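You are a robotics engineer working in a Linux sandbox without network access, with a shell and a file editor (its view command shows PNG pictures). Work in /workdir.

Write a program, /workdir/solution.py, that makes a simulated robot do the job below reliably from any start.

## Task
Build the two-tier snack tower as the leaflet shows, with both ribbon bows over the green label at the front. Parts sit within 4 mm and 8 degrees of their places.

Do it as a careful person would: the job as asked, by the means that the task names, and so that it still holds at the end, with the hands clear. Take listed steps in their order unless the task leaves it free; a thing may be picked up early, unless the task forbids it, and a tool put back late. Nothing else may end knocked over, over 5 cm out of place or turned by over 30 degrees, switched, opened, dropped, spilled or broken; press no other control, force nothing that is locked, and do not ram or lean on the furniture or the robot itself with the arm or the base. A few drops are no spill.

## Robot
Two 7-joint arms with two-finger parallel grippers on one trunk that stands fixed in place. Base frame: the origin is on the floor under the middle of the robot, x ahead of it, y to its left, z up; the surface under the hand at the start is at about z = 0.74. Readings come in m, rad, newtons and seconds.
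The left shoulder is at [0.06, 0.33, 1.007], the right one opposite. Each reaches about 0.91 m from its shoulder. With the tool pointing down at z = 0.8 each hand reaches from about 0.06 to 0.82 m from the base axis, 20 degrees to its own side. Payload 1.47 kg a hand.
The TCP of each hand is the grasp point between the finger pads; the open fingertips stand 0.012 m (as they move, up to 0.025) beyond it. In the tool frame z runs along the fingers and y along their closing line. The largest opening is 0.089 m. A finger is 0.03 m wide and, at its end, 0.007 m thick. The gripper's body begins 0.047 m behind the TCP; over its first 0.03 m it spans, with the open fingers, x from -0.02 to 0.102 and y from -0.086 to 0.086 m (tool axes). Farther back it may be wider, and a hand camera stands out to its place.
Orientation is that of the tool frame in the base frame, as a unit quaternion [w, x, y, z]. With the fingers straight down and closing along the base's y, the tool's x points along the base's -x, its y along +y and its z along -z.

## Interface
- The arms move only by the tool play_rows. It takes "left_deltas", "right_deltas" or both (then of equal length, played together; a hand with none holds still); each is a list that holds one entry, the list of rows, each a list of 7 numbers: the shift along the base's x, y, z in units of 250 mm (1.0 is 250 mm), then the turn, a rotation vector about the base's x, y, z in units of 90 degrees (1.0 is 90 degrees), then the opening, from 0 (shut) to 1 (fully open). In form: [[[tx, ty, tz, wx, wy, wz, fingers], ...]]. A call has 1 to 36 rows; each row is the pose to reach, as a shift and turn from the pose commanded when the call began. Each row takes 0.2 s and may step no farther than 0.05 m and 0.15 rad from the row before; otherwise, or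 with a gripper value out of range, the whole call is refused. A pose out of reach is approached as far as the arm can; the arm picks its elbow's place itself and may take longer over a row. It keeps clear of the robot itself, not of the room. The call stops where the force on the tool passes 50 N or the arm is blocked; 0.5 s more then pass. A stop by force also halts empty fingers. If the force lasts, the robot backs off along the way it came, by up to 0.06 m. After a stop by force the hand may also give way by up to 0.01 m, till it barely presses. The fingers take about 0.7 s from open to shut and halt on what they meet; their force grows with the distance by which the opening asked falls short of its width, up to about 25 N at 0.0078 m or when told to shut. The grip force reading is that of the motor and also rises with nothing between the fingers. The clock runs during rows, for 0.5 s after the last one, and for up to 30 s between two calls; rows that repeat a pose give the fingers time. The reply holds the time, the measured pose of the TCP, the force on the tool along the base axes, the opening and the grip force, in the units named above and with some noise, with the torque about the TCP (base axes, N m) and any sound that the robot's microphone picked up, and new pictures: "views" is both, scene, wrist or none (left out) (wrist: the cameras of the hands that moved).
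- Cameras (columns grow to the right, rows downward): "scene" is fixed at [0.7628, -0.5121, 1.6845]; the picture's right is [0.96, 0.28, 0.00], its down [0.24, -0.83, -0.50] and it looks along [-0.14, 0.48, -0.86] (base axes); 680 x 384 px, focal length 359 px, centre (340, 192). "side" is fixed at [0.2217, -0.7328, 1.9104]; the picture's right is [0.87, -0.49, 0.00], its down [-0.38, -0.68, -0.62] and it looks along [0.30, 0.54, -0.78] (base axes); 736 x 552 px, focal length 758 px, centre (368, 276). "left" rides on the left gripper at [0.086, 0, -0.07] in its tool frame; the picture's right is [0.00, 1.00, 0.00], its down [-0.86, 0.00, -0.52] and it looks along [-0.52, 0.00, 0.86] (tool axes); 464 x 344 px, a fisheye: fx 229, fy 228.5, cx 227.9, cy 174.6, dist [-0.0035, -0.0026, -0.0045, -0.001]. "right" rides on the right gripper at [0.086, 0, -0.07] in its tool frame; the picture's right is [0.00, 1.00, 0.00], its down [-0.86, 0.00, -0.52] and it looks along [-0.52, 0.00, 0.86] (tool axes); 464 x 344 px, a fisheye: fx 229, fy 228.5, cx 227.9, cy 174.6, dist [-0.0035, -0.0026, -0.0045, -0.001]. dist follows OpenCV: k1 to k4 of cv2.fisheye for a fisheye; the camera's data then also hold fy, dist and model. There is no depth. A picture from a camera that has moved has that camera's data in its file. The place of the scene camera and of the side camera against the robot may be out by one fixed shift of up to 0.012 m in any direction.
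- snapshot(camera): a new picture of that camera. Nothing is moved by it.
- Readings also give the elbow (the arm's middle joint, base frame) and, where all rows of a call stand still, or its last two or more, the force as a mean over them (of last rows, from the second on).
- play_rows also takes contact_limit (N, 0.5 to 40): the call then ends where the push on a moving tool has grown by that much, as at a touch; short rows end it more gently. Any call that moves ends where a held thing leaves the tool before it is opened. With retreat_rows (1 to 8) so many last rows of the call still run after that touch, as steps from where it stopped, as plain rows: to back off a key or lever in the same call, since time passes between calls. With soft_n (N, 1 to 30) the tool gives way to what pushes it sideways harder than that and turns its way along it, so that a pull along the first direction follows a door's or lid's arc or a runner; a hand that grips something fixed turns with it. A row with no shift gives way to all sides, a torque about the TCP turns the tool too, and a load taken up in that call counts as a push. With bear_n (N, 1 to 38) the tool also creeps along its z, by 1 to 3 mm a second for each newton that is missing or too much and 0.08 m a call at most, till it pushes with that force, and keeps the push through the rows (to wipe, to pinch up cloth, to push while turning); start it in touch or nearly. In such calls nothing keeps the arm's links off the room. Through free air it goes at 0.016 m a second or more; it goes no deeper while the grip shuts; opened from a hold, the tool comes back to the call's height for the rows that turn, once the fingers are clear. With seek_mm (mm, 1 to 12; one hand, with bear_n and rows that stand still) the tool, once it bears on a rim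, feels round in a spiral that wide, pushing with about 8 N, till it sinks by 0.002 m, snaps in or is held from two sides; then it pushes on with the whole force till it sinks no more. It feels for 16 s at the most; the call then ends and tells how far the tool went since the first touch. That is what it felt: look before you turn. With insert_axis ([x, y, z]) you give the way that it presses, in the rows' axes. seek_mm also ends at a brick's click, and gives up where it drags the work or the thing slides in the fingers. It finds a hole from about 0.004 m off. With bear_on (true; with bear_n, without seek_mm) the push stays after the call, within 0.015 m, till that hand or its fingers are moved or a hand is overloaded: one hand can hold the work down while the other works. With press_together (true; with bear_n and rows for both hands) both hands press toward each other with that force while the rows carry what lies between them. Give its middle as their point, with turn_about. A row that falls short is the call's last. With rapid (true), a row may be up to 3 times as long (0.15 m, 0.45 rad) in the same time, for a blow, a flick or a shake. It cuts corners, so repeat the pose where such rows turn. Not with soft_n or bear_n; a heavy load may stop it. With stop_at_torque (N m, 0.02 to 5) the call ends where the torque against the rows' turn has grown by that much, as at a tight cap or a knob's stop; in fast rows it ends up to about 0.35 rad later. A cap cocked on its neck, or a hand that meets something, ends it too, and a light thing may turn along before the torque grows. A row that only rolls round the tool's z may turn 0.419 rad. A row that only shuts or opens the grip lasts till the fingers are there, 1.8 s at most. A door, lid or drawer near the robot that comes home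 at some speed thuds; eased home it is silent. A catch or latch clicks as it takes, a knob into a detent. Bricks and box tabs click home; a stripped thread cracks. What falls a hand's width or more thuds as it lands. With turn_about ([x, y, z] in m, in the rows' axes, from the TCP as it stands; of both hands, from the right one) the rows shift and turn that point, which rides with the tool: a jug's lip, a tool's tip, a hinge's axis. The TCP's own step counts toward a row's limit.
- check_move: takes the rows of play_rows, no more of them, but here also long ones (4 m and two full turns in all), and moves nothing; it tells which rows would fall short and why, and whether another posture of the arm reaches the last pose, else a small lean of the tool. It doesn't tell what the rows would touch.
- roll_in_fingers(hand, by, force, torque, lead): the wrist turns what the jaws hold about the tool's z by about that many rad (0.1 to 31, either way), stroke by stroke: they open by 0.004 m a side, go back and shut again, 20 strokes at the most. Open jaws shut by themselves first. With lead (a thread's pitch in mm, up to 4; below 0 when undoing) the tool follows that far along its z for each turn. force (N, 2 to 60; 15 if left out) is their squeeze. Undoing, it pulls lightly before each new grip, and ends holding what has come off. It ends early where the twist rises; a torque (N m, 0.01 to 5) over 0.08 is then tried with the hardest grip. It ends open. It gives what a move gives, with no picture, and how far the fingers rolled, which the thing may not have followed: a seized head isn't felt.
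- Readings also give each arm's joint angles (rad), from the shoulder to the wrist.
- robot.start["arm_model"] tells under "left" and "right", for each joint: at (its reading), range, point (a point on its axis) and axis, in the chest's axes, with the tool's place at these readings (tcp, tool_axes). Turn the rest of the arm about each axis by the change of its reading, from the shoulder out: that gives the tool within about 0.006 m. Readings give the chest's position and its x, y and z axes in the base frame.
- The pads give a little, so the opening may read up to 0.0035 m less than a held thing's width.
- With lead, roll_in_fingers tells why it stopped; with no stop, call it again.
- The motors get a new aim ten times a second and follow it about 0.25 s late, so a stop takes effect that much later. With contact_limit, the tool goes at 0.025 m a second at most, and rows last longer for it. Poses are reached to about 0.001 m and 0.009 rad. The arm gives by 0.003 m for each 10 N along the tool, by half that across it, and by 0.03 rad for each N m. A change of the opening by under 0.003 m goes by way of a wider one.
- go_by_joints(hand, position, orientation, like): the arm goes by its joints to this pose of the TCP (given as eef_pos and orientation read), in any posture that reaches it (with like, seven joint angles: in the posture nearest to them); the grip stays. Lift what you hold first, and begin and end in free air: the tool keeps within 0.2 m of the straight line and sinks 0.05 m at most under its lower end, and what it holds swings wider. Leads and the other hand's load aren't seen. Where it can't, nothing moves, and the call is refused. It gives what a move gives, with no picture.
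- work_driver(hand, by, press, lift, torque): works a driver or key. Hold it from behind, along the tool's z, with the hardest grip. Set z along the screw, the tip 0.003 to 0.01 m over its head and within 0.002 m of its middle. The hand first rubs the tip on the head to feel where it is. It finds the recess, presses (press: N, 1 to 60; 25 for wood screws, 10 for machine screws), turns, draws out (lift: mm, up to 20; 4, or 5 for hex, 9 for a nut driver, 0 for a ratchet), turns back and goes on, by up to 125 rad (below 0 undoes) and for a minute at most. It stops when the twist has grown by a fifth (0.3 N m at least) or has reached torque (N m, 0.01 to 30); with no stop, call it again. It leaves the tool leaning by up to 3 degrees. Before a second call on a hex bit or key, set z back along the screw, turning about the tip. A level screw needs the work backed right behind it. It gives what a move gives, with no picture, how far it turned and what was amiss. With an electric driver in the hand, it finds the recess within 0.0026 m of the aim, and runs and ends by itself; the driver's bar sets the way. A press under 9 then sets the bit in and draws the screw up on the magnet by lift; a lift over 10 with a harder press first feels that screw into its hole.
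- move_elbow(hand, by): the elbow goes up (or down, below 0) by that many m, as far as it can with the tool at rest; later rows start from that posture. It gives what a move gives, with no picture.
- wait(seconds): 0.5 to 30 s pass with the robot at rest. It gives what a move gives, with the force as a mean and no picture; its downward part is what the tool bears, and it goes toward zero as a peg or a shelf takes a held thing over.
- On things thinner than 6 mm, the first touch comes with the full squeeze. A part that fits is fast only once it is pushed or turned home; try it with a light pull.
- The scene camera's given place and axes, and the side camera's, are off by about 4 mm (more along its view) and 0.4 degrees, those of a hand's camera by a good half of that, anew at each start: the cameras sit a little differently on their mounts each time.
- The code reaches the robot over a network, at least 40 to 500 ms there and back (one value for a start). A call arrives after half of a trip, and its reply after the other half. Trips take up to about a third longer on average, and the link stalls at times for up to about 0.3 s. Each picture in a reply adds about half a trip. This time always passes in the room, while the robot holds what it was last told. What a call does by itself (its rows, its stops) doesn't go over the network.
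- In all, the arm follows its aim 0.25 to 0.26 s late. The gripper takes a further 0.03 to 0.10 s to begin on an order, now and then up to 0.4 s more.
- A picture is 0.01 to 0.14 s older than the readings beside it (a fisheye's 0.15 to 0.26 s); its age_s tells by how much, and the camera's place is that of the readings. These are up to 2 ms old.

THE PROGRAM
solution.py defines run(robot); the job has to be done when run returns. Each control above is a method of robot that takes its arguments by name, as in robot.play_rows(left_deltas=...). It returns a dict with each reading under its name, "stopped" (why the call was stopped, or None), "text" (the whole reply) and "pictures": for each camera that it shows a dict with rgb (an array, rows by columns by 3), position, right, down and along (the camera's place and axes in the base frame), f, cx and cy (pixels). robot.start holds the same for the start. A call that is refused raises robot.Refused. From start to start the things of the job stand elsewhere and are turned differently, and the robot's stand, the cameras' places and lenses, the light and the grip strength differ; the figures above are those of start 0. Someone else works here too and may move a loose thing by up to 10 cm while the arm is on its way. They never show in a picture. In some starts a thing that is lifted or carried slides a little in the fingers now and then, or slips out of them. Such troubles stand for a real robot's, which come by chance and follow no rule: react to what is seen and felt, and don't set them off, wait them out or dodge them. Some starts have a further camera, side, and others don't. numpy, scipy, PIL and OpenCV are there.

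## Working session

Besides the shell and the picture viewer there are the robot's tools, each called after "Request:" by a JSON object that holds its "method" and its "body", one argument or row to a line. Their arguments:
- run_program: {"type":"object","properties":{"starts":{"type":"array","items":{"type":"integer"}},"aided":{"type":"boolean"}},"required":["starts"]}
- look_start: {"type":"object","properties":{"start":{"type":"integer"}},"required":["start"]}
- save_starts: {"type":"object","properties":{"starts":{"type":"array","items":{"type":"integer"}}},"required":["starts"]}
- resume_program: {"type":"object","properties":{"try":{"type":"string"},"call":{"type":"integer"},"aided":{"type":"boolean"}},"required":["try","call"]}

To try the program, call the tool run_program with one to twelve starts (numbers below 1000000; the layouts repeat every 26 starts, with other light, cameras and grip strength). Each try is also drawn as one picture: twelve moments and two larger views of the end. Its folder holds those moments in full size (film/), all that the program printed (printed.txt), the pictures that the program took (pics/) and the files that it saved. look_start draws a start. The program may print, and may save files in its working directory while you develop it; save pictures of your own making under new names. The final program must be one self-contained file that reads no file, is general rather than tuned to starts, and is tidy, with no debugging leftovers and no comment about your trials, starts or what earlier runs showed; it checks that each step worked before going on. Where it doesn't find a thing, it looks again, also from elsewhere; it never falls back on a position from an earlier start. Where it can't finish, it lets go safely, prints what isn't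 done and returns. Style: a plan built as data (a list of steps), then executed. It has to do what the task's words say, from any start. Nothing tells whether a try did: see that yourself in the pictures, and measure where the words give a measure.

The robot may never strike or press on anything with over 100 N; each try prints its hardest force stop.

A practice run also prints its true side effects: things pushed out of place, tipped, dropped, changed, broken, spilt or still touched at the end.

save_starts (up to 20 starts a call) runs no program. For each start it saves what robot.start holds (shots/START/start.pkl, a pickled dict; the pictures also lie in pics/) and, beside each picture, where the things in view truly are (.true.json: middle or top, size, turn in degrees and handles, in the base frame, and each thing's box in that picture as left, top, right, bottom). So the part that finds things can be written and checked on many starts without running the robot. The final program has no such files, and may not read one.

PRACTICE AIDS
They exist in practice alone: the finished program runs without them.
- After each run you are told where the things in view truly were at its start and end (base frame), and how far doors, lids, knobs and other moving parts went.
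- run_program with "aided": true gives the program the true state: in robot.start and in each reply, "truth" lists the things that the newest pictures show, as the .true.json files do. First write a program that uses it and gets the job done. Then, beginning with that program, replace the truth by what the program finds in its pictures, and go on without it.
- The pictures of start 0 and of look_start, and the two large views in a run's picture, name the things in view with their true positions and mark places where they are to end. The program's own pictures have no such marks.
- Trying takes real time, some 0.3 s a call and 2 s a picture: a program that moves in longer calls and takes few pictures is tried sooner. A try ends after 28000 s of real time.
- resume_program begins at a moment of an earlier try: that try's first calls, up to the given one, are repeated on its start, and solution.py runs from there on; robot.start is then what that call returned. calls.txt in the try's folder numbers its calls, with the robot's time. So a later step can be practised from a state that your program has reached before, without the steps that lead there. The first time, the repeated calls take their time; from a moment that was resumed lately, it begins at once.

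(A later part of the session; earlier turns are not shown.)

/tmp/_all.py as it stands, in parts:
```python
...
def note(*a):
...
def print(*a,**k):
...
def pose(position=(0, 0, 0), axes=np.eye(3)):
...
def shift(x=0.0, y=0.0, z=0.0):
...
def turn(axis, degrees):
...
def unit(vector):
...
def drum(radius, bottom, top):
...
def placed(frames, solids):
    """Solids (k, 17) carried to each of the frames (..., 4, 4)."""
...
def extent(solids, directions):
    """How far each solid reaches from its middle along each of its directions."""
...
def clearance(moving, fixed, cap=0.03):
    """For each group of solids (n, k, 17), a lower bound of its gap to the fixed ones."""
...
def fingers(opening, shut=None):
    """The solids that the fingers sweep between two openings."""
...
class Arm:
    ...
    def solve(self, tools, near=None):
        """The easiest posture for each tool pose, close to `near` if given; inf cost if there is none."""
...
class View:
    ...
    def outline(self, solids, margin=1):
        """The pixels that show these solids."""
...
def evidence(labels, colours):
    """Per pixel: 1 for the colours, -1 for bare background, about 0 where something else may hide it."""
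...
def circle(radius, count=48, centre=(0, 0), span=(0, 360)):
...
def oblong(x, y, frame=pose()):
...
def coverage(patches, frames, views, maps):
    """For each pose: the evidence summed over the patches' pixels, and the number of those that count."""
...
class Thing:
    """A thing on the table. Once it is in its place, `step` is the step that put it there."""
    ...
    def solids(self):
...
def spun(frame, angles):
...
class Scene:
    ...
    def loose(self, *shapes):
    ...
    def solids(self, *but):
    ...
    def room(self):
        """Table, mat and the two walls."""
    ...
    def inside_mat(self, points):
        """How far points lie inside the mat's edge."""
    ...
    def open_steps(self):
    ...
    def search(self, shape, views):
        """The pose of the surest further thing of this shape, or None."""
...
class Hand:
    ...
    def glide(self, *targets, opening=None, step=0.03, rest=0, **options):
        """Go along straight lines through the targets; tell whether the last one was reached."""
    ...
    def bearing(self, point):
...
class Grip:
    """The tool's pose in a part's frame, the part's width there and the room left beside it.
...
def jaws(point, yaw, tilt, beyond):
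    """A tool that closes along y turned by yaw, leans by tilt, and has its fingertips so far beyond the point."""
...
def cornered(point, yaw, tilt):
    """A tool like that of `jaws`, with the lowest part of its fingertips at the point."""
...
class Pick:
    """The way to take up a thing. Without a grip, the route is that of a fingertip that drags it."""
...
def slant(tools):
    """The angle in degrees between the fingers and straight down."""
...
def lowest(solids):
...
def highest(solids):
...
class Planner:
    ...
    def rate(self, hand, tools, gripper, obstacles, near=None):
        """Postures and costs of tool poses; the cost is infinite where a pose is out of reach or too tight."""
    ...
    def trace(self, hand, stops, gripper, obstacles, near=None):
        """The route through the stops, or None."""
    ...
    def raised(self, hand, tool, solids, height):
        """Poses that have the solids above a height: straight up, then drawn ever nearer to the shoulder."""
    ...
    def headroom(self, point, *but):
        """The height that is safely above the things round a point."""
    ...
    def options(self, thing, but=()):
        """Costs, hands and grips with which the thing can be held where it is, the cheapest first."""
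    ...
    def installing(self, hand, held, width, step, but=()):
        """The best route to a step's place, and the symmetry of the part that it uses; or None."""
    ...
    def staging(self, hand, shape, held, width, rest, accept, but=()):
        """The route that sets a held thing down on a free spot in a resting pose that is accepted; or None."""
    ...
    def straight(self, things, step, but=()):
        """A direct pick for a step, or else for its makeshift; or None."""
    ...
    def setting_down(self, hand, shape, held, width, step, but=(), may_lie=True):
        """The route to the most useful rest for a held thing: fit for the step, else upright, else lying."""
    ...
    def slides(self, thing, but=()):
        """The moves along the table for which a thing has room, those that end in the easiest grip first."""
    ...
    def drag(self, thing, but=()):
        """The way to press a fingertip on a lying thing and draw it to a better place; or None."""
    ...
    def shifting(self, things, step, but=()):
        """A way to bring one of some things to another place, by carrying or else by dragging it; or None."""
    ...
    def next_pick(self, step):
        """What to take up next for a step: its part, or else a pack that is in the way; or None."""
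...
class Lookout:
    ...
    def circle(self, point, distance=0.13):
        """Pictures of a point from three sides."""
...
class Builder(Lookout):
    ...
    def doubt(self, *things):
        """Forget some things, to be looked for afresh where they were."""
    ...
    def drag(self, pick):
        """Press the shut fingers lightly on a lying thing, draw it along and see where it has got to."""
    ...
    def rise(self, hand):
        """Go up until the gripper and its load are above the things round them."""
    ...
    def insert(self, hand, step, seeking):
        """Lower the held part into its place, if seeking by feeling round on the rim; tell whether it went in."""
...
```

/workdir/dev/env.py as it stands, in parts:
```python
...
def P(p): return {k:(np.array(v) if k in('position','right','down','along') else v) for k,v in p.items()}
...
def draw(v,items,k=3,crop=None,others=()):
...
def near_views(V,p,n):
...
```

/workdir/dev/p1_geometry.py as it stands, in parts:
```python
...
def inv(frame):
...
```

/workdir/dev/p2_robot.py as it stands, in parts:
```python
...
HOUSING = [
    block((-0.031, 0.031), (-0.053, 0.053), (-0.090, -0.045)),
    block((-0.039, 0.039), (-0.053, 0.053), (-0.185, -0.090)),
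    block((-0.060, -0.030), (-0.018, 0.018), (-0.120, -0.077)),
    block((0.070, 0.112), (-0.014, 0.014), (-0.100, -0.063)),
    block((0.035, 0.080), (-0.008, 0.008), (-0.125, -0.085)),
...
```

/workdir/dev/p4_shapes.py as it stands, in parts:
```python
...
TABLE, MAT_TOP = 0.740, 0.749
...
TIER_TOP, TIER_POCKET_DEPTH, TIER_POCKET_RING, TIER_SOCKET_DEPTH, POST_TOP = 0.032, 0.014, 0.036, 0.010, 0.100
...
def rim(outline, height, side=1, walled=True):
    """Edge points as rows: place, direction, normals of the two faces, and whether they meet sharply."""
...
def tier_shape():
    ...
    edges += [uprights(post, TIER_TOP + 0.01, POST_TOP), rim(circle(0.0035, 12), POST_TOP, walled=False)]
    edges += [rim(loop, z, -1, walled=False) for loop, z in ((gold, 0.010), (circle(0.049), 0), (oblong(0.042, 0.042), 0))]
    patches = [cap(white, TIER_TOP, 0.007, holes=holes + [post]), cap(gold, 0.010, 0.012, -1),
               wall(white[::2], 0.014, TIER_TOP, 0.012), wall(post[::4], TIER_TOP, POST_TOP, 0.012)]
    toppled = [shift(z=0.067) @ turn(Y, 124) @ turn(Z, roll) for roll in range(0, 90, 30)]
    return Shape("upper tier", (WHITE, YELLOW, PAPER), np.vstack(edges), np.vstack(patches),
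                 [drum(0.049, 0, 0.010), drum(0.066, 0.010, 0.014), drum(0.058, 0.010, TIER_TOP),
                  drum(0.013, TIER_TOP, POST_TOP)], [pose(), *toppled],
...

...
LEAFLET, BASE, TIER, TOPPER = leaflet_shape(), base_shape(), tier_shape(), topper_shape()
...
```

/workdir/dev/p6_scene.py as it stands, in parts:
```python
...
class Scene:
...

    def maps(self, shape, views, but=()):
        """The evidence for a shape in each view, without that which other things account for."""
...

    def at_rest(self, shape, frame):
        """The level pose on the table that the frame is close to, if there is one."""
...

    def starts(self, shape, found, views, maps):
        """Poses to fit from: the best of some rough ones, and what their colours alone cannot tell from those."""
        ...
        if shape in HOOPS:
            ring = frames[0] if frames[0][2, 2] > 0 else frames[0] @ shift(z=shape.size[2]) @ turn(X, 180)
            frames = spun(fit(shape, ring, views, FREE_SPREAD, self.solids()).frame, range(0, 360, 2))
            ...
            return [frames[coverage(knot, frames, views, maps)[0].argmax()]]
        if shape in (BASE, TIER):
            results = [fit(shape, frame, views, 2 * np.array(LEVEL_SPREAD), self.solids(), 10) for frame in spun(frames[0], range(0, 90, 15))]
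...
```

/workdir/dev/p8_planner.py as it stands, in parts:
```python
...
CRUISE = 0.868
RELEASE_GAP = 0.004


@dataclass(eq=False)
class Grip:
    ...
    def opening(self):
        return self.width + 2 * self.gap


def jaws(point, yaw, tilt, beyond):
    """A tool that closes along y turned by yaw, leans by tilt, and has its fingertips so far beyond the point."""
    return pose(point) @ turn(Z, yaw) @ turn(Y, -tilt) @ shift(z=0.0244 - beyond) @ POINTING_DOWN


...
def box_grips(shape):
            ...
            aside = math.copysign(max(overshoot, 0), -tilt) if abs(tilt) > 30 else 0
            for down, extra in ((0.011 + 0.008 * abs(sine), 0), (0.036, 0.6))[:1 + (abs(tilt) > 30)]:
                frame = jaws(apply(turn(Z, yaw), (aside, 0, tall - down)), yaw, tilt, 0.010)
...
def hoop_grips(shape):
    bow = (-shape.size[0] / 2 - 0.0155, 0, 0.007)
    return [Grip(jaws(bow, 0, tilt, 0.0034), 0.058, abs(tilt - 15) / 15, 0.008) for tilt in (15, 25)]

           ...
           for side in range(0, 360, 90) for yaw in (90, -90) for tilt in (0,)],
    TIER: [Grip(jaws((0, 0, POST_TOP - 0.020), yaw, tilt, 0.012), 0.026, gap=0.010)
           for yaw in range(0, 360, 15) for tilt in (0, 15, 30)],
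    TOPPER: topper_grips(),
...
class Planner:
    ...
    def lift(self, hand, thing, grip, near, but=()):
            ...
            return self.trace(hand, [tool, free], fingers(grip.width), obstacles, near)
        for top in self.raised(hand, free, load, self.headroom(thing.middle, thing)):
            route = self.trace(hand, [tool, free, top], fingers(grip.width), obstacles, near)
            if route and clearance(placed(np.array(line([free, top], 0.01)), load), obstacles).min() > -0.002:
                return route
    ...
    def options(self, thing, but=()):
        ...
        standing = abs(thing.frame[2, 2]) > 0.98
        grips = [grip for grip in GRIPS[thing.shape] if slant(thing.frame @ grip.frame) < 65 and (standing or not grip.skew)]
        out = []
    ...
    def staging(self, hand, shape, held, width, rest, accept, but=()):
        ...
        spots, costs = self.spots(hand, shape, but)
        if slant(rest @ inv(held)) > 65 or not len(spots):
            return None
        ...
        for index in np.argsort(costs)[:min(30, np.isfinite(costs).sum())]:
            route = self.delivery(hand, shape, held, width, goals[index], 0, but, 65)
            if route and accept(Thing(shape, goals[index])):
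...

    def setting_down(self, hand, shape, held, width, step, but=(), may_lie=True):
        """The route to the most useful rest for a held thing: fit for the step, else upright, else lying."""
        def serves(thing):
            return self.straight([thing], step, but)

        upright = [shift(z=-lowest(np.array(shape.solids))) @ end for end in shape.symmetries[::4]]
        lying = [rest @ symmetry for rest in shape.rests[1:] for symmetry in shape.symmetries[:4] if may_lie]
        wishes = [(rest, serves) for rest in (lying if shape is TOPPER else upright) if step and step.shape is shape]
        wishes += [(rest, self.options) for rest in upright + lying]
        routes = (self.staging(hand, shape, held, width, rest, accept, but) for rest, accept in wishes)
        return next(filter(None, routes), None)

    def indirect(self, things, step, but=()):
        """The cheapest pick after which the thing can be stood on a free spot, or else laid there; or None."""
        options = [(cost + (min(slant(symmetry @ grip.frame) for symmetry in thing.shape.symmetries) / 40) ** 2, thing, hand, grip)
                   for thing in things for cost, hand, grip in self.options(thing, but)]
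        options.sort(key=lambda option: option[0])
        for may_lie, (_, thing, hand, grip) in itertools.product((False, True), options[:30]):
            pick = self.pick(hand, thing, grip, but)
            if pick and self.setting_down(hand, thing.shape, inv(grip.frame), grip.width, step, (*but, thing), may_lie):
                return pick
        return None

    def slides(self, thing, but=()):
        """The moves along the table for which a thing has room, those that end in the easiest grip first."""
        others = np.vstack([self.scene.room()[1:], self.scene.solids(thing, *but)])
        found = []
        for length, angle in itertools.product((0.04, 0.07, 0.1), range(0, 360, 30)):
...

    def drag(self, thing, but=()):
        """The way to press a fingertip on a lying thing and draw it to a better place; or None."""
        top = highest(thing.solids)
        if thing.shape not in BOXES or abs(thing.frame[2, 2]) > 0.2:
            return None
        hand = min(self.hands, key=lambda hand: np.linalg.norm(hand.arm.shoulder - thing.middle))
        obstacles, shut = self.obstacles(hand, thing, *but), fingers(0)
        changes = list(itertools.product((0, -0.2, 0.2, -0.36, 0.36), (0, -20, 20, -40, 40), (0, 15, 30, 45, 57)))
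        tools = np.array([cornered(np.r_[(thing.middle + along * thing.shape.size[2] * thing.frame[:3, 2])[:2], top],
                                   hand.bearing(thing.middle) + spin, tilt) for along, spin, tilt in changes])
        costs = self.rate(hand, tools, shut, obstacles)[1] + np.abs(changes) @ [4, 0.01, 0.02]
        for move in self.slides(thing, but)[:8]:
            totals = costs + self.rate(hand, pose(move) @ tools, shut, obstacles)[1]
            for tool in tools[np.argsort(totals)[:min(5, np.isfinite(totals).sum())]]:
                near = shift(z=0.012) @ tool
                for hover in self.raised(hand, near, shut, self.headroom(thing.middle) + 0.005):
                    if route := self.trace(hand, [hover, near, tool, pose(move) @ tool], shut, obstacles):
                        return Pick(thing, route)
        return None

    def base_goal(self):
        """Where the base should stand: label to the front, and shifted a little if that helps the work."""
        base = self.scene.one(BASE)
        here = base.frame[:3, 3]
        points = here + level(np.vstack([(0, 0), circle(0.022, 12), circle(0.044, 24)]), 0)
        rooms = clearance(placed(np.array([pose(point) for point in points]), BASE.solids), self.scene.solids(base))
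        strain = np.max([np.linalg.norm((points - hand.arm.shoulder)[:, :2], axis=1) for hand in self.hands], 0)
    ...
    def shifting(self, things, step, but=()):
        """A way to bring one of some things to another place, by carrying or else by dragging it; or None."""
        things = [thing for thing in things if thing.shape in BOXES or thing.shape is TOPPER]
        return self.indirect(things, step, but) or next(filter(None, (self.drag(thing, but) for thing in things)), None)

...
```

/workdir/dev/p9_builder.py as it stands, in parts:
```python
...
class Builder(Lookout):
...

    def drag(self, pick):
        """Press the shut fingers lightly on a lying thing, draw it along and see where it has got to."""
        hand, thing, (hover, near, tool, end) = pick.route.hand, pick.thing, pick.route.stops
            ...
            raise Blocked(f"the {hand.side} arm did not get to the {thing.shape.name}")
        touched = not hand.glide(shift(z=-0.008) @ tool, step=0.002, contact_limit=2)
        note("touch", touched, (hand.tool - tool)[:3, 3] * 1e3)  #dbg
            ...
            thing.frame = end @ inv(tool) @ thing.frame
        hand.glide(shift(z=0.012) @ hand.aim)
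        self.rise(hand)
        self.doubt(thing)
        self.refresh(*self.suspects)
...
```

View /tmp/v/a.png

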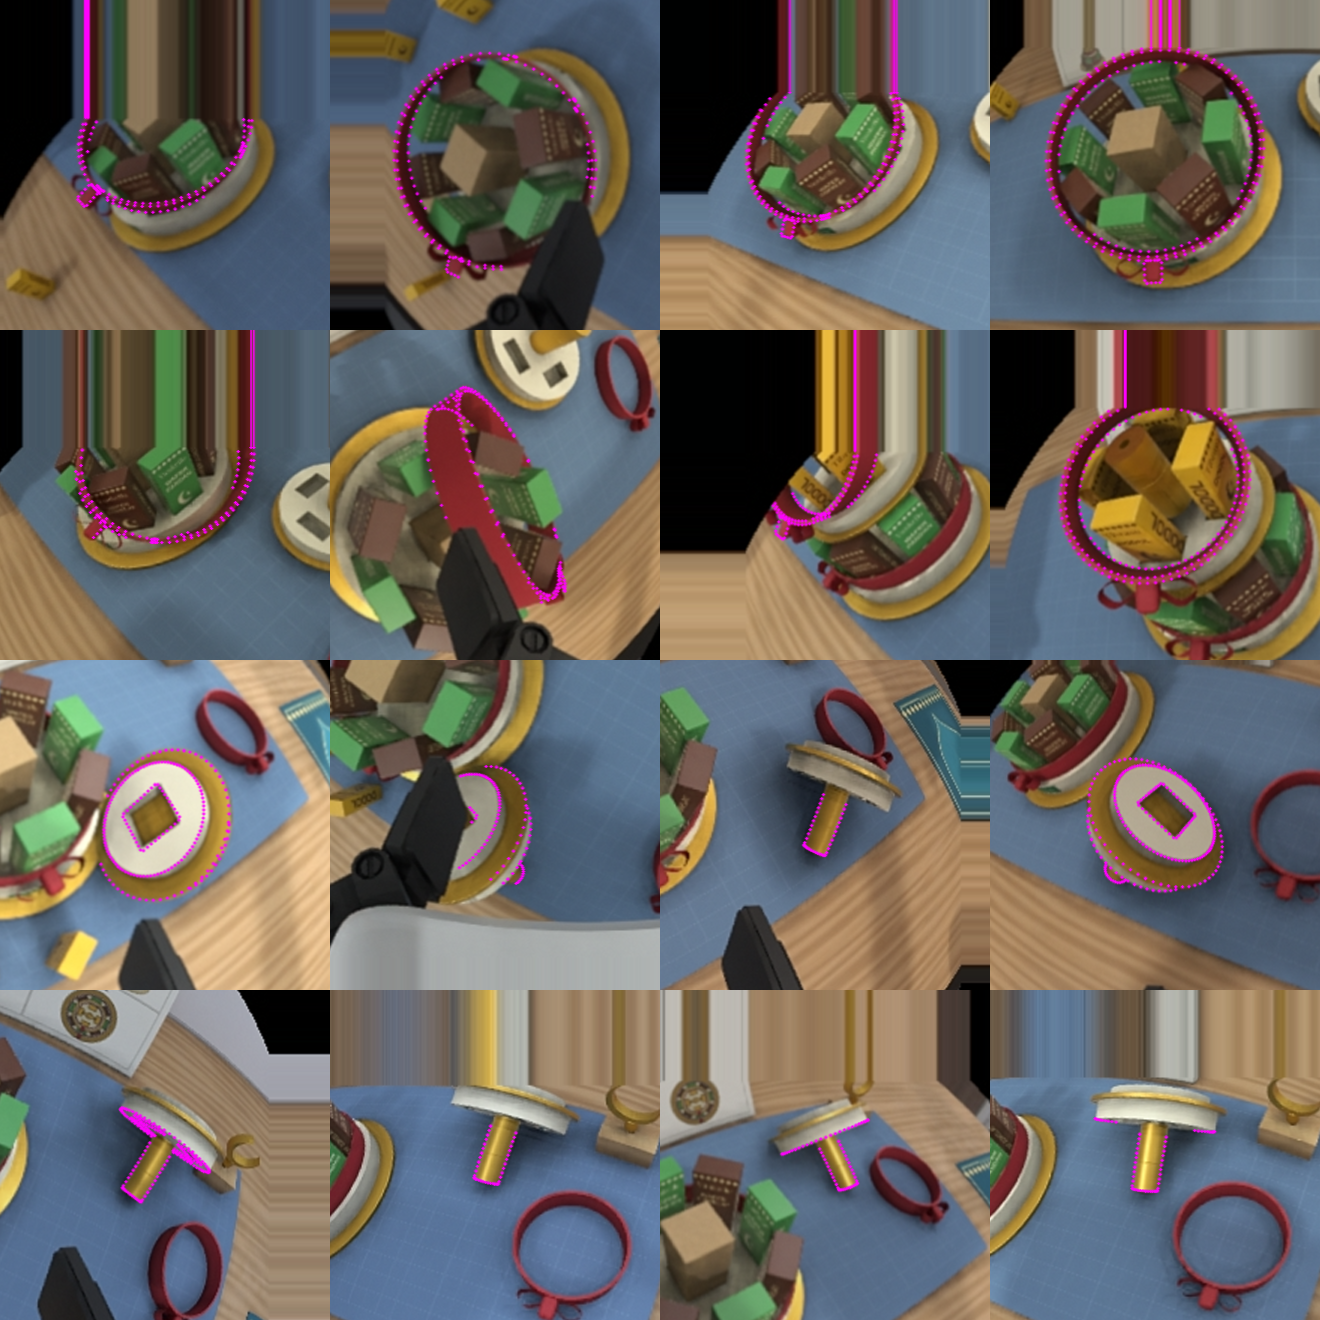

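```bash
cd /workdir/dev; cat > tools/t4.py <<'E'
from rec import *
data=[]
for s,k in ((53,307),(64,365),(72,428),(73,282)):
    R=records(f'021_start{s}'); b,V=views_between(R,k-6,k+23); f=b.scene.search(TIER,V); data.append((V,f,b.scene.solids()))
base=TIER.edges[~(TIER.edges[:,8]<-.9)]
def test(rg,zg,rp,zp,sq):
    TIER.edges=np.vstack([base]+[rim(loop,z,-1,walled=False) for loop,z in ((circle(rg,64),zg),(circle(rp),zp),(oblong(sq,sq),zp))])
    return np.round([fit(TIER,f,V,FREE_SPREAD,o).support for V,f,o in data],3)
cur=[.066,.010,.049,0,.042]
for rnd in range(2):
  for i in range(5):
    sc=[]
    for d in (-.003,-.002,-.001,0,.001,.002):
        c=list(cur); c[i]+=d; sc.append((test(*c).mean(),c))
    print(i,[round(x[0],3) for x in sc]); cur=max(sc)[1]
print(cur,test(*cur))
E
python3 tools/t4.py | tail -12
```

```text
[305] search upper tier resting [ 0.6583 -0.185   0.788 ] -0.559 3.03 0.69
0 [np.float64(0.698), np.float64(0.718), np.float64(0.754), np.float64(0.79), np.float64(0.779), np.float64(0.733)]
1 [np.float64(0.714), np.float64(0.738), np.float64(0.776), np.float64(0.79), np.float64(0.764), np.float64(0.755)]
2 [np.float64(0.731), np.float64(0.835), np.float64(0.85), np.float64(0.79), np.float64(0.678), np.float64(0.649)]
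3 [np.float64(0.604), np.float64(0.663), np.float64(0.793), np.float64(0.85), np.float64(0.81), np.float64(0.77)]
4 [np.float64(0.802), np.float64(0.84), np.float64(0.852), np.float64(0.85), np.float64(0.847), np.float64(0.819)]
0 [np.float64(0.765), np.float64(0.792), np.float64(0.828), np.float64(0.852), np.float64(0.837), np.float64(0.783)]
1 [np.float64(0.775), np.float64(0.804), np.float64(0.843), np.float64(0.852), np.float64(0.832), np.float64(0.831)]
2 [np.float64(0.721), np.float64(0.733), np.float64(0.834), np.float64(0.852), np.float64(0.786), np.float64(0.674)]
3 [np.float64(0.606), np.float64(0.662), np.float64(0.793), np.float64(0.852), np.float64(0.803), np.float64(0.77)]
4 [np.float64(0.785), np.float64(0.802), np.float64(0.84), np.float64(0.852), np.float64(0.85), np.float64(0.847)]
[0.066, 0.01, 0.048, 0, 0.041] [0.861 0.883 0.857 0.806]
```

```bash
cd /workdir/dev; cat > /tmp/e.py <<'E'
import sys; sys.path.insert(0,'tools'); from ed import *
sub('p4','(circle(0.049), 0), (oblong(0.042, 0.042), 0)','(circle(0.048), 0), (oblong(0.0415, 0.0415), 0)')
sub('p4','[drum(0.049, 0, 0.010)','[drum(0.048, 0, 0.010)')
sub('p4','shift(z=0.067) @ turn(Y, 124)','shift(z=0.0665) @ turn(Y, 124)')
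cut('p6','    def maps(self','    def at_rest','''    def maps(self, shape, views, known=NOTHING):
        """The evidence for a shape in each view, without that which other things or known solids account for."""
        rivals = self.solids(*[thing for thing in self.things if not set(thing.shape.colours) & set(shape.colours)])
        out = [evidence(view.labels, shape.colours) for view in views]
        return [np.where(view.outline([*rivals, *known], 2), np.minimum(weights, 0) * 0.3, weights)
                for view, weights in zip(views, out)]

''')
cut('p6','            ring = frames[0] if','        if shape in (BASE, TIER):','''            return [self.find_bow(shape, frames[0], views)]
''')
sub('p6','    def starts(self','''    def find_bow(self, shape, frame, views):
        """A hoop's pose, right side up and spun so that its knot covers the most colour outside of its band."""
        frame = frame if frame[2, 2] > 0 else frame @ shift(z=shape.size[2]) @ turn(X, 180)
        frame = fit(shape, frame, views, FREE_SPREAD, self.solids()).frame
        frames, maps = spun(frame, range(0, 360, 2)), self.maps(shape, views, placed(frame, shape.solids[:-1]))
        knot = shape.patches[np.hypot(*shape.patches[:, :2].T) > shape.size[0] / 2 + 0.002]
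        return frames[coverage(knot, frames, views, maps)[0].argmax()]

    def starts(self''')
sub('p8','''    TIER: [Grip(jaws((0, 0, POST_TOP - 0.020), yaw, tilt, 0.012), 0.026, gap=0.010)
           for yaw in range(0, 360, 15) for tilt in (0, 15, 30)],''','''    TIER: [Grip(jaws((0, 0, POST_TOP - down), yaw, tilt, 0.012), 0.026, gap=0.010) for yaw in range(0, 360, 15)
           for down, tilt in ((0.020, 0), (0.020, 15), (0.020, 30), (0.025, -62), (0.022, -90), (0.022, 100))],''')
sub('p8','abs(tilt - 15) / 15, 0.008) for tilt in (15, 25)]','cost, 0.008) for tilt, cost in ((15, 0), (25, 0.7), (0, 6), (40, 6))]')
sub('p8','''        for top in self.raised(hand, free, load, self.headroom(thing.middle, thing)):''','''        least = min(0, clearance(thing.solids[None], obstacles)[0]) - 0.002
        for top in self.raised(hand, free, load, self.headroom(thing.middle, thing)):''')
sub('p8','load), obstacles).min() > -0.002:','load), obstacles).min() > least:')
sub('p8','''        things = [thing for thing in things if thing.shape in BOXES or thing.shape is TOPPER]
''','')
E
python3 /tmp/e.py; cat > tools/t5.py <<'E'
from rec import *
import time
cases=((52,374,LARGE_HOOP),(54,287,LARGE_HOOP),(69,344,LARGE_HOOP),(59,486,SMALL_HOOP),(53,307,TIER),(64,365,TIER),(72,428,TIER),(73,282,TIER))
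for s,k,sh in cases:
    R=records(f'021_start{s}')
    for lo,hi in ((k-6,k),(k+1,k+23)):
        b,V=views_between(R,lo,hi); sc=b.scene; t=time.time()
        f=sc.search(sh,V)
    th=Thing(sh,f); sc.things.append(th); step=sc.open_steps()[0]; t=time.time()
    O=b.planner.options(th); print(s,step.words,len(O),'post',f[:3,2])
    for n in range(3):
        p=b.planner.next_pick(step)
        print('   pick',p and (p.thing.shape.name,p.route.hand.side,round(float(slant(p.route.stops[-1]))),round(float(slant(p.grip.frame))),p.route.cost),round(time.time()-t,1))
        if not p or b.planner.installing(p.route.hand,inv(p.grip.frame),p.grip.width,step,(th,)): break
        sc.things.remove(th); r=b.planner.setting_down(p.route.hand,sh,inv(p.grip.frame),p.grip.width,step); th.frame=r.stops[-1]@inv(p.grip.frame); sc.things.append(th); print('   down',th.frame[:3,3],th.frame[:3,2],slant(r.stops[-1]))
E
python3 tools/t5.py | cut -c1-170
```

```text
[374] search large hoop leaning [ 0.5584 -0.0103  0.8361] 0.862 2.58 0.64
[396] search large hoop leaning [ 0.5582 -0.0102  0.836 ] 0.86 2.75 0.69
52 lower the large hoop round the packs 8 post [ 0.0579 -0.5078  0.8595]
   pick ('large hoop', 'left', 32, 15, 0.9352038845320811) 0.1
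[287] search large hoop leaning [ 0.5766 -0.172   0.8335] 0.85 2.61 0.76
[309] search large hoop leaning [ 0.5767 -0.1719  0.8334] 0.844 2.94 0.79
54 lower the large hoop round the packs 6 post [-0.3786 -0.3792  0.8443]
   pick ('large hoop', 'right', 44, 15, 4.0172301471181235) 0.1
[344] search large hoop leaning [ 0.647  -0.0099  0.8291] 0.646 2.85 0.68
[366] search large hoop leaning [ 0.6471 -0.0102  0.8289] 0.647 2.92 0.69
69 lower the large hoop round the packs 7 post [ 0.09   -0.7573  0.6469]
   pick ('large hoop', 'right', 51, 15, 0.5454203805982263) 0.1
[486] search small hoop leaning [ 0.5486 -0.0296  0.9186] 0.752 2.9 0.84
[508] search small hoop leaning [ 0.5487 -0.03    0.9184] 0.761 2.92 0.7
59 lower the small hoop round the bars 6 post [-0.4974 -0.4172  0.7606]
   pick ('small hoop', 'left', 52, 15, 0.606144204077822) 0.1
[307] search upper tier resting [ 0.5183 -0.0939  0.7875] -0.559 2.95 0.63
[330] search upper tier resting [ 0.5181 -0.0939  0.7875] -0.559 2.93 0.65
53 set the upper tier on the column 6 post [-0.4666 -0.6853 -0.5592]
   pick ('upper tier', 'right', 62, 62, 2.469364157327976) 1.2
   down [ 0.3295 -0.0328  0.74  ] [0. 0. 1.] 61.999999999999986
   pick ('upper tier', 'left', 0, 0, 3.7849981146988737e-06) 3.1
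[365] search upper tier resting [ 0.5203 -0.1578  0.7875] -0.559 3.13 0.95
[388] search upper tier resting [ 0.5204 -0.1578  0.7874] -0.55 3.17 0.86
64 set the upper tier on the column 10 post [-0.5968  0.5845 -0.5497]
   pick ('upper tier', 'right', 62, 62, 1.6993293131396505) 1.8
   down [ 0.3582 -0.036   0.74  ] [-0.  0.  1.] 61.999999999999986
   pick ('upper tier', 'left', 0, 0, 2.7350680583262685e-06) 5.2
[428] search upper tier resting [ 0.6816 -0.288   0.7875] -0.559 2.94 0.83
[450] search upper tier resting [ 0.6811 -0.2879  0.7875] -0.559 3.13 0.8
72 set the upper tier on the column 2 post [-0.8261  0.0702 -0.5592]
   pick ('upper tier', 'right', 24, 100, 1.623328674807039) 1.3
   down [0.3632 0.0786 0.8065] [ 0.4145  0.718  -0.5592] 23.99999999999999
   pick ('upper tier', 'left', 34, 90, 0.9948200234882105) 3.4
   down [0.3632 0.0786 0.8065] [-0.4145 -0.718  -0.5592] 34.000000000000014
   pick ('upper tier', 'left', 34, 90, 0.9888850766025742) 5.2
   down [0.3632 0.0786 0.8065] [-0.4145 -0.718  -0.5592] 34.000000000000014
[282] search upper tier resting [ 0.6584 -0.185   0.7875] -0.559 2.81 0.78
[305] search upper tier resting [ 0.6585 -0.1851  0.7875] -0.559 3.07 0.76
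73 set the upper tier on the column 4 post [-0.8226 -0.1032 -0.5592]
   pick ('upper tier', 'left', 34, 90, 0.9678893061766646) 1.1
   down [ 0.3268 -0.031   0.8065] [-0.6351 -0.5329 -0.5592] 34.00000000000001
   pick ('upper tier', 'left', 34, 90, 0.9584036188325848) 3.0
   down [ 0.3268 -0.031   0.8065] [-0.6351 -0.5329 -0.5592] 34.00000000000001
   pick ('upper tier', 'left', 34, 90, 0.9584036188325848) 5.0
   down [ 0.3268 -0.031   0.8065] [-0.6351 -0.5329 -0.5592] 34.00000000000001
```

```bash
cd /workdir/dev; grep -n "def find_bow\|def leaning\|def tumbled\|least = min" p*.py; cat > /tmp/e.py <<'E'
import sys; sys.path.insert(0,'tools'); from ed import *
cut('p8','    def setting_down(self','    def slides(self','''    def setting_down(self, hand, shape, held, width, step, but=(), may_lie=True):
        """The route to the most useful rest for a held thing: fit for the step, else upright, else lying."""
        def serves(thing):
            return self.straight([thing], step, but)

        def can_be_raised(thing):
            return any(grip.lean(shape) < STEEPEST for _, _, grip in self.options(thing, but))

        upright = [shift(z=-lowest(np.array(shape.solids))) @ end for end in shape.symmetries[::4]]
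        lying = [rest @ symmetry for rest in shape.rests[1:] for symmetry in shape.symmetries[:4] if may_lie]
        wishes = [(rest, serves) for rest in (lying if shape is TOPPER else upright) if step and step.shape is shape]
        wishes += [(rest, can_be_raised) for rest in upright + lying]
        routes = (self.staging(hand, shape, held, width, rest, accept, but) for rest, accept in wishes)
        return next(filter(None, routes), None)

    def indirect(self, things, step, but=()):
        """The cheapest pick after which the thing can be stood on a free spot, or else laid there; or None."""
        options = [(cost + (grip.lean(thing.shape) / 40) ** 2, thing, hand, grip)
                   for thing in things for cost, hand, grip in self.options(thing, but)]
        options.sort(key=lambda option: option[0])
        for may_lie, (_, thing, hand, grip) in itertools.product((False, True), options[:30]):
            pick = self.pick(hand, thing, grip, but)
            if pick and self.setting_down(hand, thing.shape, inv(grip.frame), grip.width, step, (*but, thing), may_lie):
                return pick
        return None

''')
sub('p8','''        return self.width + 2 * self.gap

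''','''        return self.width + 2 * self.gap

    def lean(self, shape):
        """How far the fingers slant when the part stands upright."""
        return min(slant(symmetry @ self.frame) for symmetry in shape.symmetries)

''')
sub('p8','RELEASE_GAP = 0.004\n','RELEASE_GAP = 0.004\nSTEEPEST = 65\n')
sub('p8','grip.frame) < 65 and','grip.frame) < STEEPEST and')
sub('p8','inv(held)) > 65 or','inv(held)) > STEEPEST or')
sub('p8','goals[index], 0, but, 65)','goals[index], 0, but, STEEPEST)')
E
python3 /tmp/e.py; sed -i 's/^for s,k,sh in cases:/for s,k,sh in cases[4:]:/; s/for lo,hi in ((k-6,k),(k+1,k+23)):/for lo,hi in ((k+1,k+23),):/' tools/t5.py; python3 tools/t5.py | cut -c1-170
```

```text
p5_fit.py:65:def tumbled(shape, views, maps, count, rng):
p6_scene.py:193:    def leaning(self, shape, views, maps):
p6_scene.py:201:    def find_bow(self, shape, frame, views):
p8_planner.py:167:        least = min(0, clearance(thing.solids[None], obstacles)[0]) - 0.002
[330] search upper tier resting [ 0.5181 -0.0939  0.7875] -0.559 2.93 0.65
53 set the upper tier on the column 6 post [-0.4666 -0.6853 -0.5592]
   pick ('upper tier', 'right', 62, 62, 2.469364157327976) 1.4
   down [ 0.3295 -0.0328  0.74  ] [0. 0. 1.] 61.999999999999986
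   pick ('upper tier', 'left', 0, 0, 3.7849981146988737e-06) 3.4
[388] search upper tier resting [ 0.5204 -0.1578  0.7874] -0.55 3.17 0.86
64 set the upper tier on the column 10 post [-0.5968  0.5845 -0.5497]
   pick ('upper tier', 'right', 62, 62, 1.6993293131396505) 2.2
   down [ 0.3582 -0.036   0.74  ] [-0.  0.  1.] 61.999999999999986
   pick ('upper tier', 'left', 0, 0, 2.7350680583262685e-06) 5.8
[450] search upper tier resting [ 0.6811 -0.2879  0.7875] -0.559 3.13 0.8
72 set the upper tier on the column 2 post [-0.8261  0.0702 -0.5592]
   pick ('upper tier', 'right', 24, 100, 1.623328674807039) 1.6
   down [0.3632 0.0786 0.8065] [-0.779   0.2835 -0.5592] 24.00000000000002
   pick ('upper tier', 'right', 34, 90, 1.0052312446967928) 4.2
   down [0.3632 0.0786 0.8065] [-0.779   0.2835 -0.5592] 34.00000000000003
   pick ('upper tier', 'right', 34, 90, 1.0052312446968052) 6.1
   down [0.3632 0.0786 0.8065] [-0.779   0.2835 -0.5592] 34.00000000000003
[305] search upper tier resting [ 0.6585 -0.1851  0.7875] -0.559 3.07 0.76
73 set the upper tier on the column 4 post [-0.8226 -0.1032 -0.5592]
   pick ('upper tier', 'left', 34, 90, 0.9678893061766646) 1.3
   down [0.3268 0.074  0.8065] [-0.6351 -0.5329 -0.5592] 34.00000000000001
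   pick ('upper tier', 'right', 62, 62, 6.8736749003200535) 3.8
   down [ 0.3268 -0.031   0.74  ] [ 0. -0.  1.] 61.999999999999986
   pick ('upper tier', 'left', 0, 0, 0.0001144130496130258) 6.0
```

```bash
cd /workdir/dev; cat > /tmp/e.py <<'E'
import sys; sys.path.insert(0,'tools'); from ed import *
sub('p8','''            return any(grip.lean(shape) < STEEPEST for _, _, grip in self.options(thing, but))''','''            return any(grip.lean(shape) < STEEPEST and self.pick(other, thing, grip, but)
                       for _, other, grip in self.options(thing, but))''')
E
python3 /tmp/e.py; python3 tools/t5.py | cut -c1-170 | tail -12; cat > /tmp/t.py <<'E'
import sys; sys.path.insert(0,'/workdir/dev/tools')
from rec import *
for s,k in ((72,428),(73,282),(53,307)):
    R=records(f'021_start{s}'); b,V=views_between(R,k+1,k+23); sc=b.scene; f=sc.search(TIER,V); th=Thing(TIER,f); sc.things.append(th)
    for g in GRIPS[TIER]:
        T=f@g.frame
        if slant(T)<65 and 55<slant(g.frame)<65:
            for h in b.hands:
                j,c=h.arm.solve(T[None]); G=placed(T[None],[*fingers(g.opening,g.width),*HOUSING])
                print(s,h.side,round(float(slant(T)),1),c,'room',np.array([clearance(G[:,[i]],sc.room())[0] for i in range(13)])*1e3//1,[(t.shape.name,round(clearance(G,t.solids)[0],3)) for t in sc.things if clearance(G,t.solids)[0]<.01 and t is not th],'self',clearance(G[:,8:],th.solids))
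E
python3 /tmp/t.py | cut -c1-220
```

```text
   pick ('upper tier', 'right', 24, 100, 1.623328674807039) 1.7
   down [0.3282 0.0786 0.8065] [ 0.4145  0.718  -0.5592] 23.99999999999999
   pick ('upper tier', 'left', 62, 62, 2.391342203846251) 5.1
   down [0.3632 0.0786 0.74  ] [0. 0. 1.] 61.999999999999986
   pick ('upper tier', 'left', 0, 0, 1.3862414551376263e-05) 8.4
[305] search upper tier resting [ 0.6585 -0.1851  0.7875] -0.559 3.07 0.76
73 set the upper tier on the column 4 post [-0.8226 -0.1032 -0.5592]
   pick ('upper tier', 'left', 34, 90, 0.9678893061766646) 1.4
   down [0.3268 0.074  0.8065] [-0.6351 -0.5329 -0.5592] 34.00000000000001
   pick ('upper tier', 'right', 62, 62, 6.8736749003200535) 3.6
   down [ 0.3268 -0.031   0.74  ] [ 0. -0.  1.] 61.999999999999986
   pick ('upper tier', 'left', 0, 0, 0.0001144130496130258) 5.5
[450] search upper tier resting [ 0.6811 -0.2879  0.7875] -0.559 3.13 0.8
72 right 63.6 [1.2949] room [ 8. 14. 26. 30. -2.  3. 13. 16. 11. 24.  8. 30. 30.] [('small hoop', np.float64(-0.008))] self [0.03]
72 left 63.6 [inf] room [ 8. 14. 26. 30. -2.  3. 13. 16. 11. 24.  8. 30. 30.] [('small hoop', np.float64(-0.008))] self [0.03]
72 right 62.0 [1.3566] room [ 4. 11. 24. 30.  4. 11. 24. 30. 24. 30. 13. 30. 30.] [('small hoop', np.float64(0.004))] self [0.03]
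72 left 62.0 [inf] room [ 4. 11. 24. 30.  4. 11. 24. 30. 24. 30. 13. 30. 30.] [('small hoop', np.float64(0.004))] self [0.03]
72 right 63.6 [0.9005] room [-2.  3. 13. 16.  8. 14. 26. 30. 11. 24.  8. 30. 30.] [] self [0.03]
72 left 63.6 [1.6917] room [-2.  3. 13. 16.  8. 14. 26. 30. 11. 24.  8. 30. 30.] [] self [0.03]
[305] search upper tier resting [ 0.6585 -0.1851  0.7875] -0.559 3.07 0.76
73 right 63.6 [1.3373] room [ 8. 14. 26. 30. -2.  3. 13. 16. 11. 24.  8. 30. 30.] [('small hoop', np.float64(-0.011))] self [0.03]
73 left 63.6 [2.4999] room [ 8. 14. 26. 30. -2.  3. 13. 16. 11. 24.  8. 30. 30.] [('small hoop', np.float64(-0.011))] self [0.03]
73 right 62.0 [1.3118] room [ 4. 11. 24. 30.  4. 11. 24. 30. 24. 30. 13. 30. 30.] [('small hoop', np.float64(-0.002))] self [0.03]
73 left 62.0 [0.3157] room [ 4. 11. 24. 30.  4. 11. 24. 30. 24. 30. 13. 30. 30.] [('small hoop', np.float64(-0.002))] self [0.03]
73 right 63.6 [1.0064] room [-2.  3. 13. 16.  8. 14. 26. 30. 11. 24.  8. 30. 30.] [('small hoop', np.float64(0.009))] self [0.03]
73 left 63.6 [0.537] room [-2.  3. 13. 16.  8. 14. 26. 30. 11. 24.  8. 30. 30.] [('small hoop', np.float64(0.009))] self [0.03]
[330] search upper tier resting [ 0.5181 -0.0939  0.7875] -0.559 2.93 0.65
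53 right 63.6 [0.6139] room [ 8. 14. 26. 30. -2.  3. 13. 16. 11. 24.  8. 30. 30.] [] self [0.03]
53 left 63.6 [inf] room [ 8. 14. 26. 30. -2.  3. 13. 16. 11. 24.  8. 30. 30.] [] self [0.03]
53 right 62.0 [1.7435] room [ 4. 11. 24. 30.  4. 11. 24. 30. 24. 30. 13. 30. 30.] [] self [0.03]
53 left 62.0 [2.6601] room [ 4. 11. 24. 30.  4. 11. 24. 30. 24. 30. 13. 30. 30.] [] self [0.03]
53 right 63.6 [1.4646] room [-2.  3. 16. 25.  8. 14. 26. 30. 20. 30. 17. 30. 30.] [] self [0.03]
53 left 63.6 [0.292] room [-2.  3. 16. 25.  8. 14. 26. 30. 20. 30. 17. 30. 30.] [] self [0.03]
```

```bash
cd /workdir/dev; cat > /tmp/e.py <<'E'
import sys; sys.path.insert(0,'tools'); from ed import *
sub('p8','(0.025, -62)','(0.029, -62)')
sub('p8','''        """A way to bring one of some things to another place, by carrying or else by dragging it; or None."""
''','''        """A way to bring one of some things to another place, by carrying or else by dragging it; or None."""
        things = [thing for thing in things if thing.shape in (*BOXES, TOPPER) or thing.frame[2, 2] < 0.98]
''')
E
python3 /tmp/e.py; for s in 75:257 40:380; do r=${s%:*}; k=${s#*:}; echo "== $r"; awk -v k=$k -F'[][]' '$2>=k-3 && $2<=k+60' ../runs/021_start$r/notes.txt | cut -c1-150 | head -12; done; cat > /tmp/t.py <<'E'
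import sys; sys.path.insert(0,'/workdir/dev/tools')
from rec import *
ims=[]
for s,k,sh in ((75,257,BROWN_PACK),(40,380,TOFFEE)):
    R=records(f'021_start{s}'); b,V=views_between(R,k-8,k+3); sc=b.scene
    L=sorted(sc.loose(sh),key=lambda t:np.linalg.norm(t.middle-sc.one(BASE).middle)); th=L[0]; print(inv(sc.one(BASE).frame)@th.frame, (inv(sc.mat)@th.frame)[:3,3])
    for v in near_views(V,th.middle,3): ims.append(draw(v,[(sh,th.frame)],2,440,sc.solids(th)))
sheet(ims,3)
E
python3 /tmp/t.py
```

```text
== 75
[257] follow base [0.02 0.24 0.  ] 0.288 0.875 343
[257] search brown pack [ 0.5648 -0.0216  0.8272] 2195 0.54 0.86
[257] STEP put a brown pack at the front right of the base 549
[257] fetch left brown pack [0.8542 0.2503 0.786 ] slant 30 0.038 0.007 0.00819
[260] track brown pack [-4.29 -0.32  0.  ] 4.77 0.68 25
[264] gripped -0.0005 [-0.2   0.39  0.03] 0.251 [0.4 0.6 0.7]
[266] set down [0.3785 0.0881 0.74  ] [ 0. -0.  1.] 30
[270] measure brown pack [ 3.23 -0.07  5.6 ] 0.819 0.911 56
[272] short left [ 0.0001 -0.0002  0.0133] stopped in row 10 (left hand): the force on the tool changed by as much as was asked; the  [-0.2  0.7  0. ]
[272] down at [ 0.02  0.22 -3.21]
[276] track brown pack [0.22 0.15 0.  ] 0.113 1 19
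[276] STEP put a brown pack at the front right of the base 645
== 40
[380] follow upper tier [1.2  0.17 0.43] 0.526 0.975 562
[380] search toffee bar [0.7406 0.0698 0.757 ] 1051 0.85 0.73
[380] STEP put a toffee bar at the back of the upper tier 686
[380] fetch left toffee bar [0.6427 0.339  0.784 ] slant 8.54e-07 0.032 0.007 4.05e-05
[383] track toffee bar [-0.17 -0.14  0.  ] 0.274 0.983 60
[387] gripped 0.0006 [ 0.41  0.68 -0.3 ] 0.231 [ 0.2 -0.6 -0.2]
[391] follow upper tier [ 0.    0.17 -0.11] 0.23 0.981 103
[391] measure toffee bar [1.0907 0.7177 1.1514] 2.17 0.927 41
[393] follow upper tier [ 0.16 -0.16  0.05] 0.164 0.98 102
[395] INSERT put a toffee bar at the back of the upper tier [ 0.17  0.57 -2.22] 0.231 [ 0.  -0.7  0.4]
[399] follow upper tier [ 0.03  0.33 -0.11] 0.032 0.957 139
[399] track toffee bar [0.71 0.53 0.16] 0.368 0.848 46
[[-0.4297  0.9029 -0.009  -0.0204]
 [-0.9027 -0.4298 -0.0207 -0.0329]
 [-0.0225 -0.0008  0.9997  0.0322]
 [ 0.      0.      0.      1.    ]] [-0.1032 -0.0037  0.0412]
[[-0.0059  0.2699 -0.9629  0.1823]
 [-0.0044 -0.9629 -0.2699  0.0377]
 [-1.      0.0026  0.0069  0.0063]
 [ 0.      0.      0.      1.    ]] [0.1563 0.0406 0.017 ]
```

View /tmp/v/a.png

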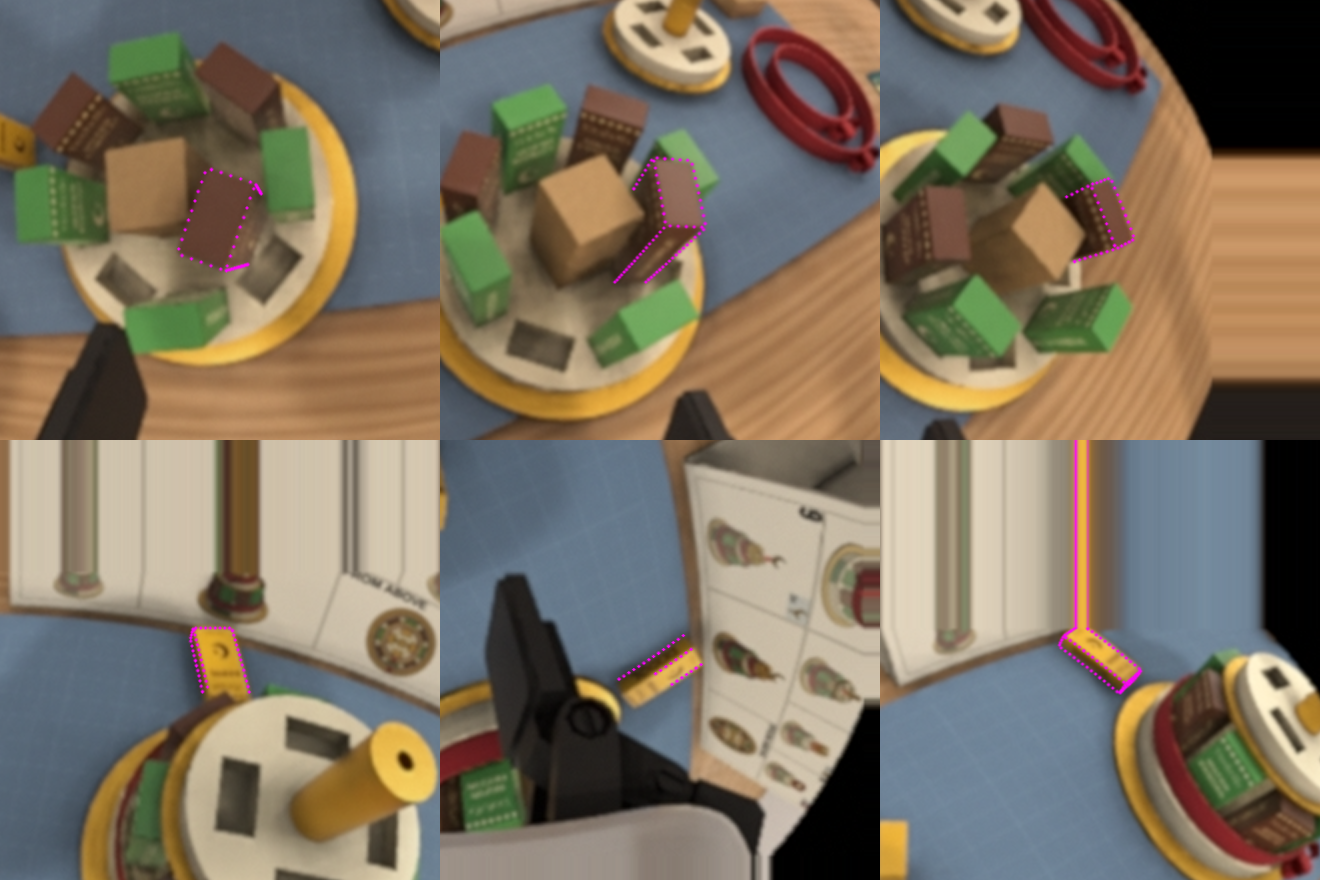

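```bash
cd /workdir/dev; cat > /tmp/e.py <<'E'
import sys; sys.path.insert(0,'tools'); from ed import *
sub('p8','''            for down, extra in ((0.011 + 0.008 * abs(sine), 0), (0.036, 0.6))[:1 + (abs(tilt) > 30)]:''',
'''            for down, extra in ((0.011 + 0.008 * abs(sine), 0), (0.036, 0.6) if abs(tilt) > 30 else (0.002, 5)):''')
cut('p8','    def drag(self','    def base_goal','''    def drag(self, thing, but=()):
        """The way to slide a lying thing to a better place with the shut fingers; or None.

        On the bare table they draw it along by its top. On the mat they push it from behind.
        """
        if thing.shape not in BOXES or abs(thing.frame[2, 2]) > 0.2:
            return None
        top, pushing = highest(thing.solids), self.scene.inside_mat(thing.middle) > 0
        hand = min(self.hands, key=lambda hand: np.linalg.norm(hand.arm.shoulder - thing.middle))
        obstacles, shut = self.obstacles(hand, thing, *but), fingers(0)
        changes = list(itertools.product((0, -0.2, 0.2, -0.36, 0.36), (0, -20, 20, -40, 40), (0, 15, 30, 45, 57)))
        tops = np.array([cornered(np.r_[(thing.middle + along * thing.shape.size[2] * thing.frame[:3, 2])[:2], top],
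                                  hand.bearing(thing.middle) + spin, tilt) for along, spin, tilt in changes])
        for move in self.slides(thing, but)[:8]:
            behind = (extent(thing.solids, unit(move)[None, None])[0, 0] + 0.024) * unit(move) + (top - MAT_TOP - 0.005) * Z
            tools = pose(-behind) @ tops if pushing else tops
            costs = self.rate(hand, tools, shut, self.obstacles(hand, *but) if pushing else obstacles)[1]
            costs += self.rate(hand, pose(move) @ tools, shut, obstacles)[1] + np.abs(changes) @ [4, 0.01, 0.02]
            for tool in tools[np.argsort(costs)[:min(5, np.isfinite(costs).sum())]]:
                near = shift(z=0.04 if pushing else 0.012) @ tool
                for hover in self.raised(hand, near, shut, self.headroom(thing.middle) + 0.005):
                    if route := self.trace(hand, [hover, near, tool, pose(move) @ tool], shut, obstacles):
                        return Pick(thing, route)
        return None

''')
cut('p9','''        touched = not hand.glide(shift(z=-0.008) @ tool''','''        hand.glide(shift(z=0.012) @ hand.aim)
        self.rise(hand)
        self.doubt(thing)''','''        if self.scene.inside_mat(thing.middle) > 0:
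            hand.glide(tool, end, step=0.004, contact_limit=5)
        elif not hand.glide(shift(z=-0.008) @ tool, step=0.002, contact_limit=2):
            hand.rub((end - tool)[:3, 3])
        note("slid", (hand.tool - end)[:3, 3] * 1e3)  #dbg
        thing.frame = pose((hand.tool - tool)[:3, 3] * [1, 1, 0]) @ thing.frame
''')
sub('p9','"""Press the shut fingers lightly on a lying thing, draw it along and see where it has got to."""','"""Slide a lying thing along with the shut fingers, and see where it has got to."""')
E
python3 /tmp/e.py; cat > /tmp/t.py <<'E'
import sys; sys.path.insert(0,'/workdir/dev/tools')
from rec import *
for s,k,sh in ((75,257,BROWN_PACK),(40,380,TOFFEE)):
    R=records(f'021_start{s}'); b,V=views_between(R,k-8,k+3); sc=b.scene; P=b.planner
    L=sorted(sc.loose(sh),key=lambda t:np.linalg.norm(t.middle-sc.one(BASE).middle)); th=L[0]; step=sc.open_steps()[0]
    print(len(P.options(th)))
    p=P.shifting([th],step); print(p and (p.grip and (p.grip.width,p.grip.gap,p.grip.cost),p.route.hand.side,[x[:3,3] for x in p.route.stops],slant(p.route.stops[-1])))
    if not p.grip:
        th.frame=p.route.stops[3]@inv(p.route.stops[2])@th.frame; print(len(P.options(th)))
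E
python3 /tmp/t.py
```

```text
56
((0.038, 0.007, 5), 'right', [array([ 0.564 , -0.0235,  0.9305]), array([ 0.564 , -0.0235,  0.9205]), array([ 0.5643, -0.0228,  0.8855])], np.float64(1.290838285229568))
0
(None, 'left', [array([0.7656, 0.0262, 0.9021]), array([0.7656, 0.0262, 0.8231]), array([0.7656, 0.0262, 0.7831]), array([0.7656, 0.0662, 0.7831])], np.float64(29.999999999999993))
2
```

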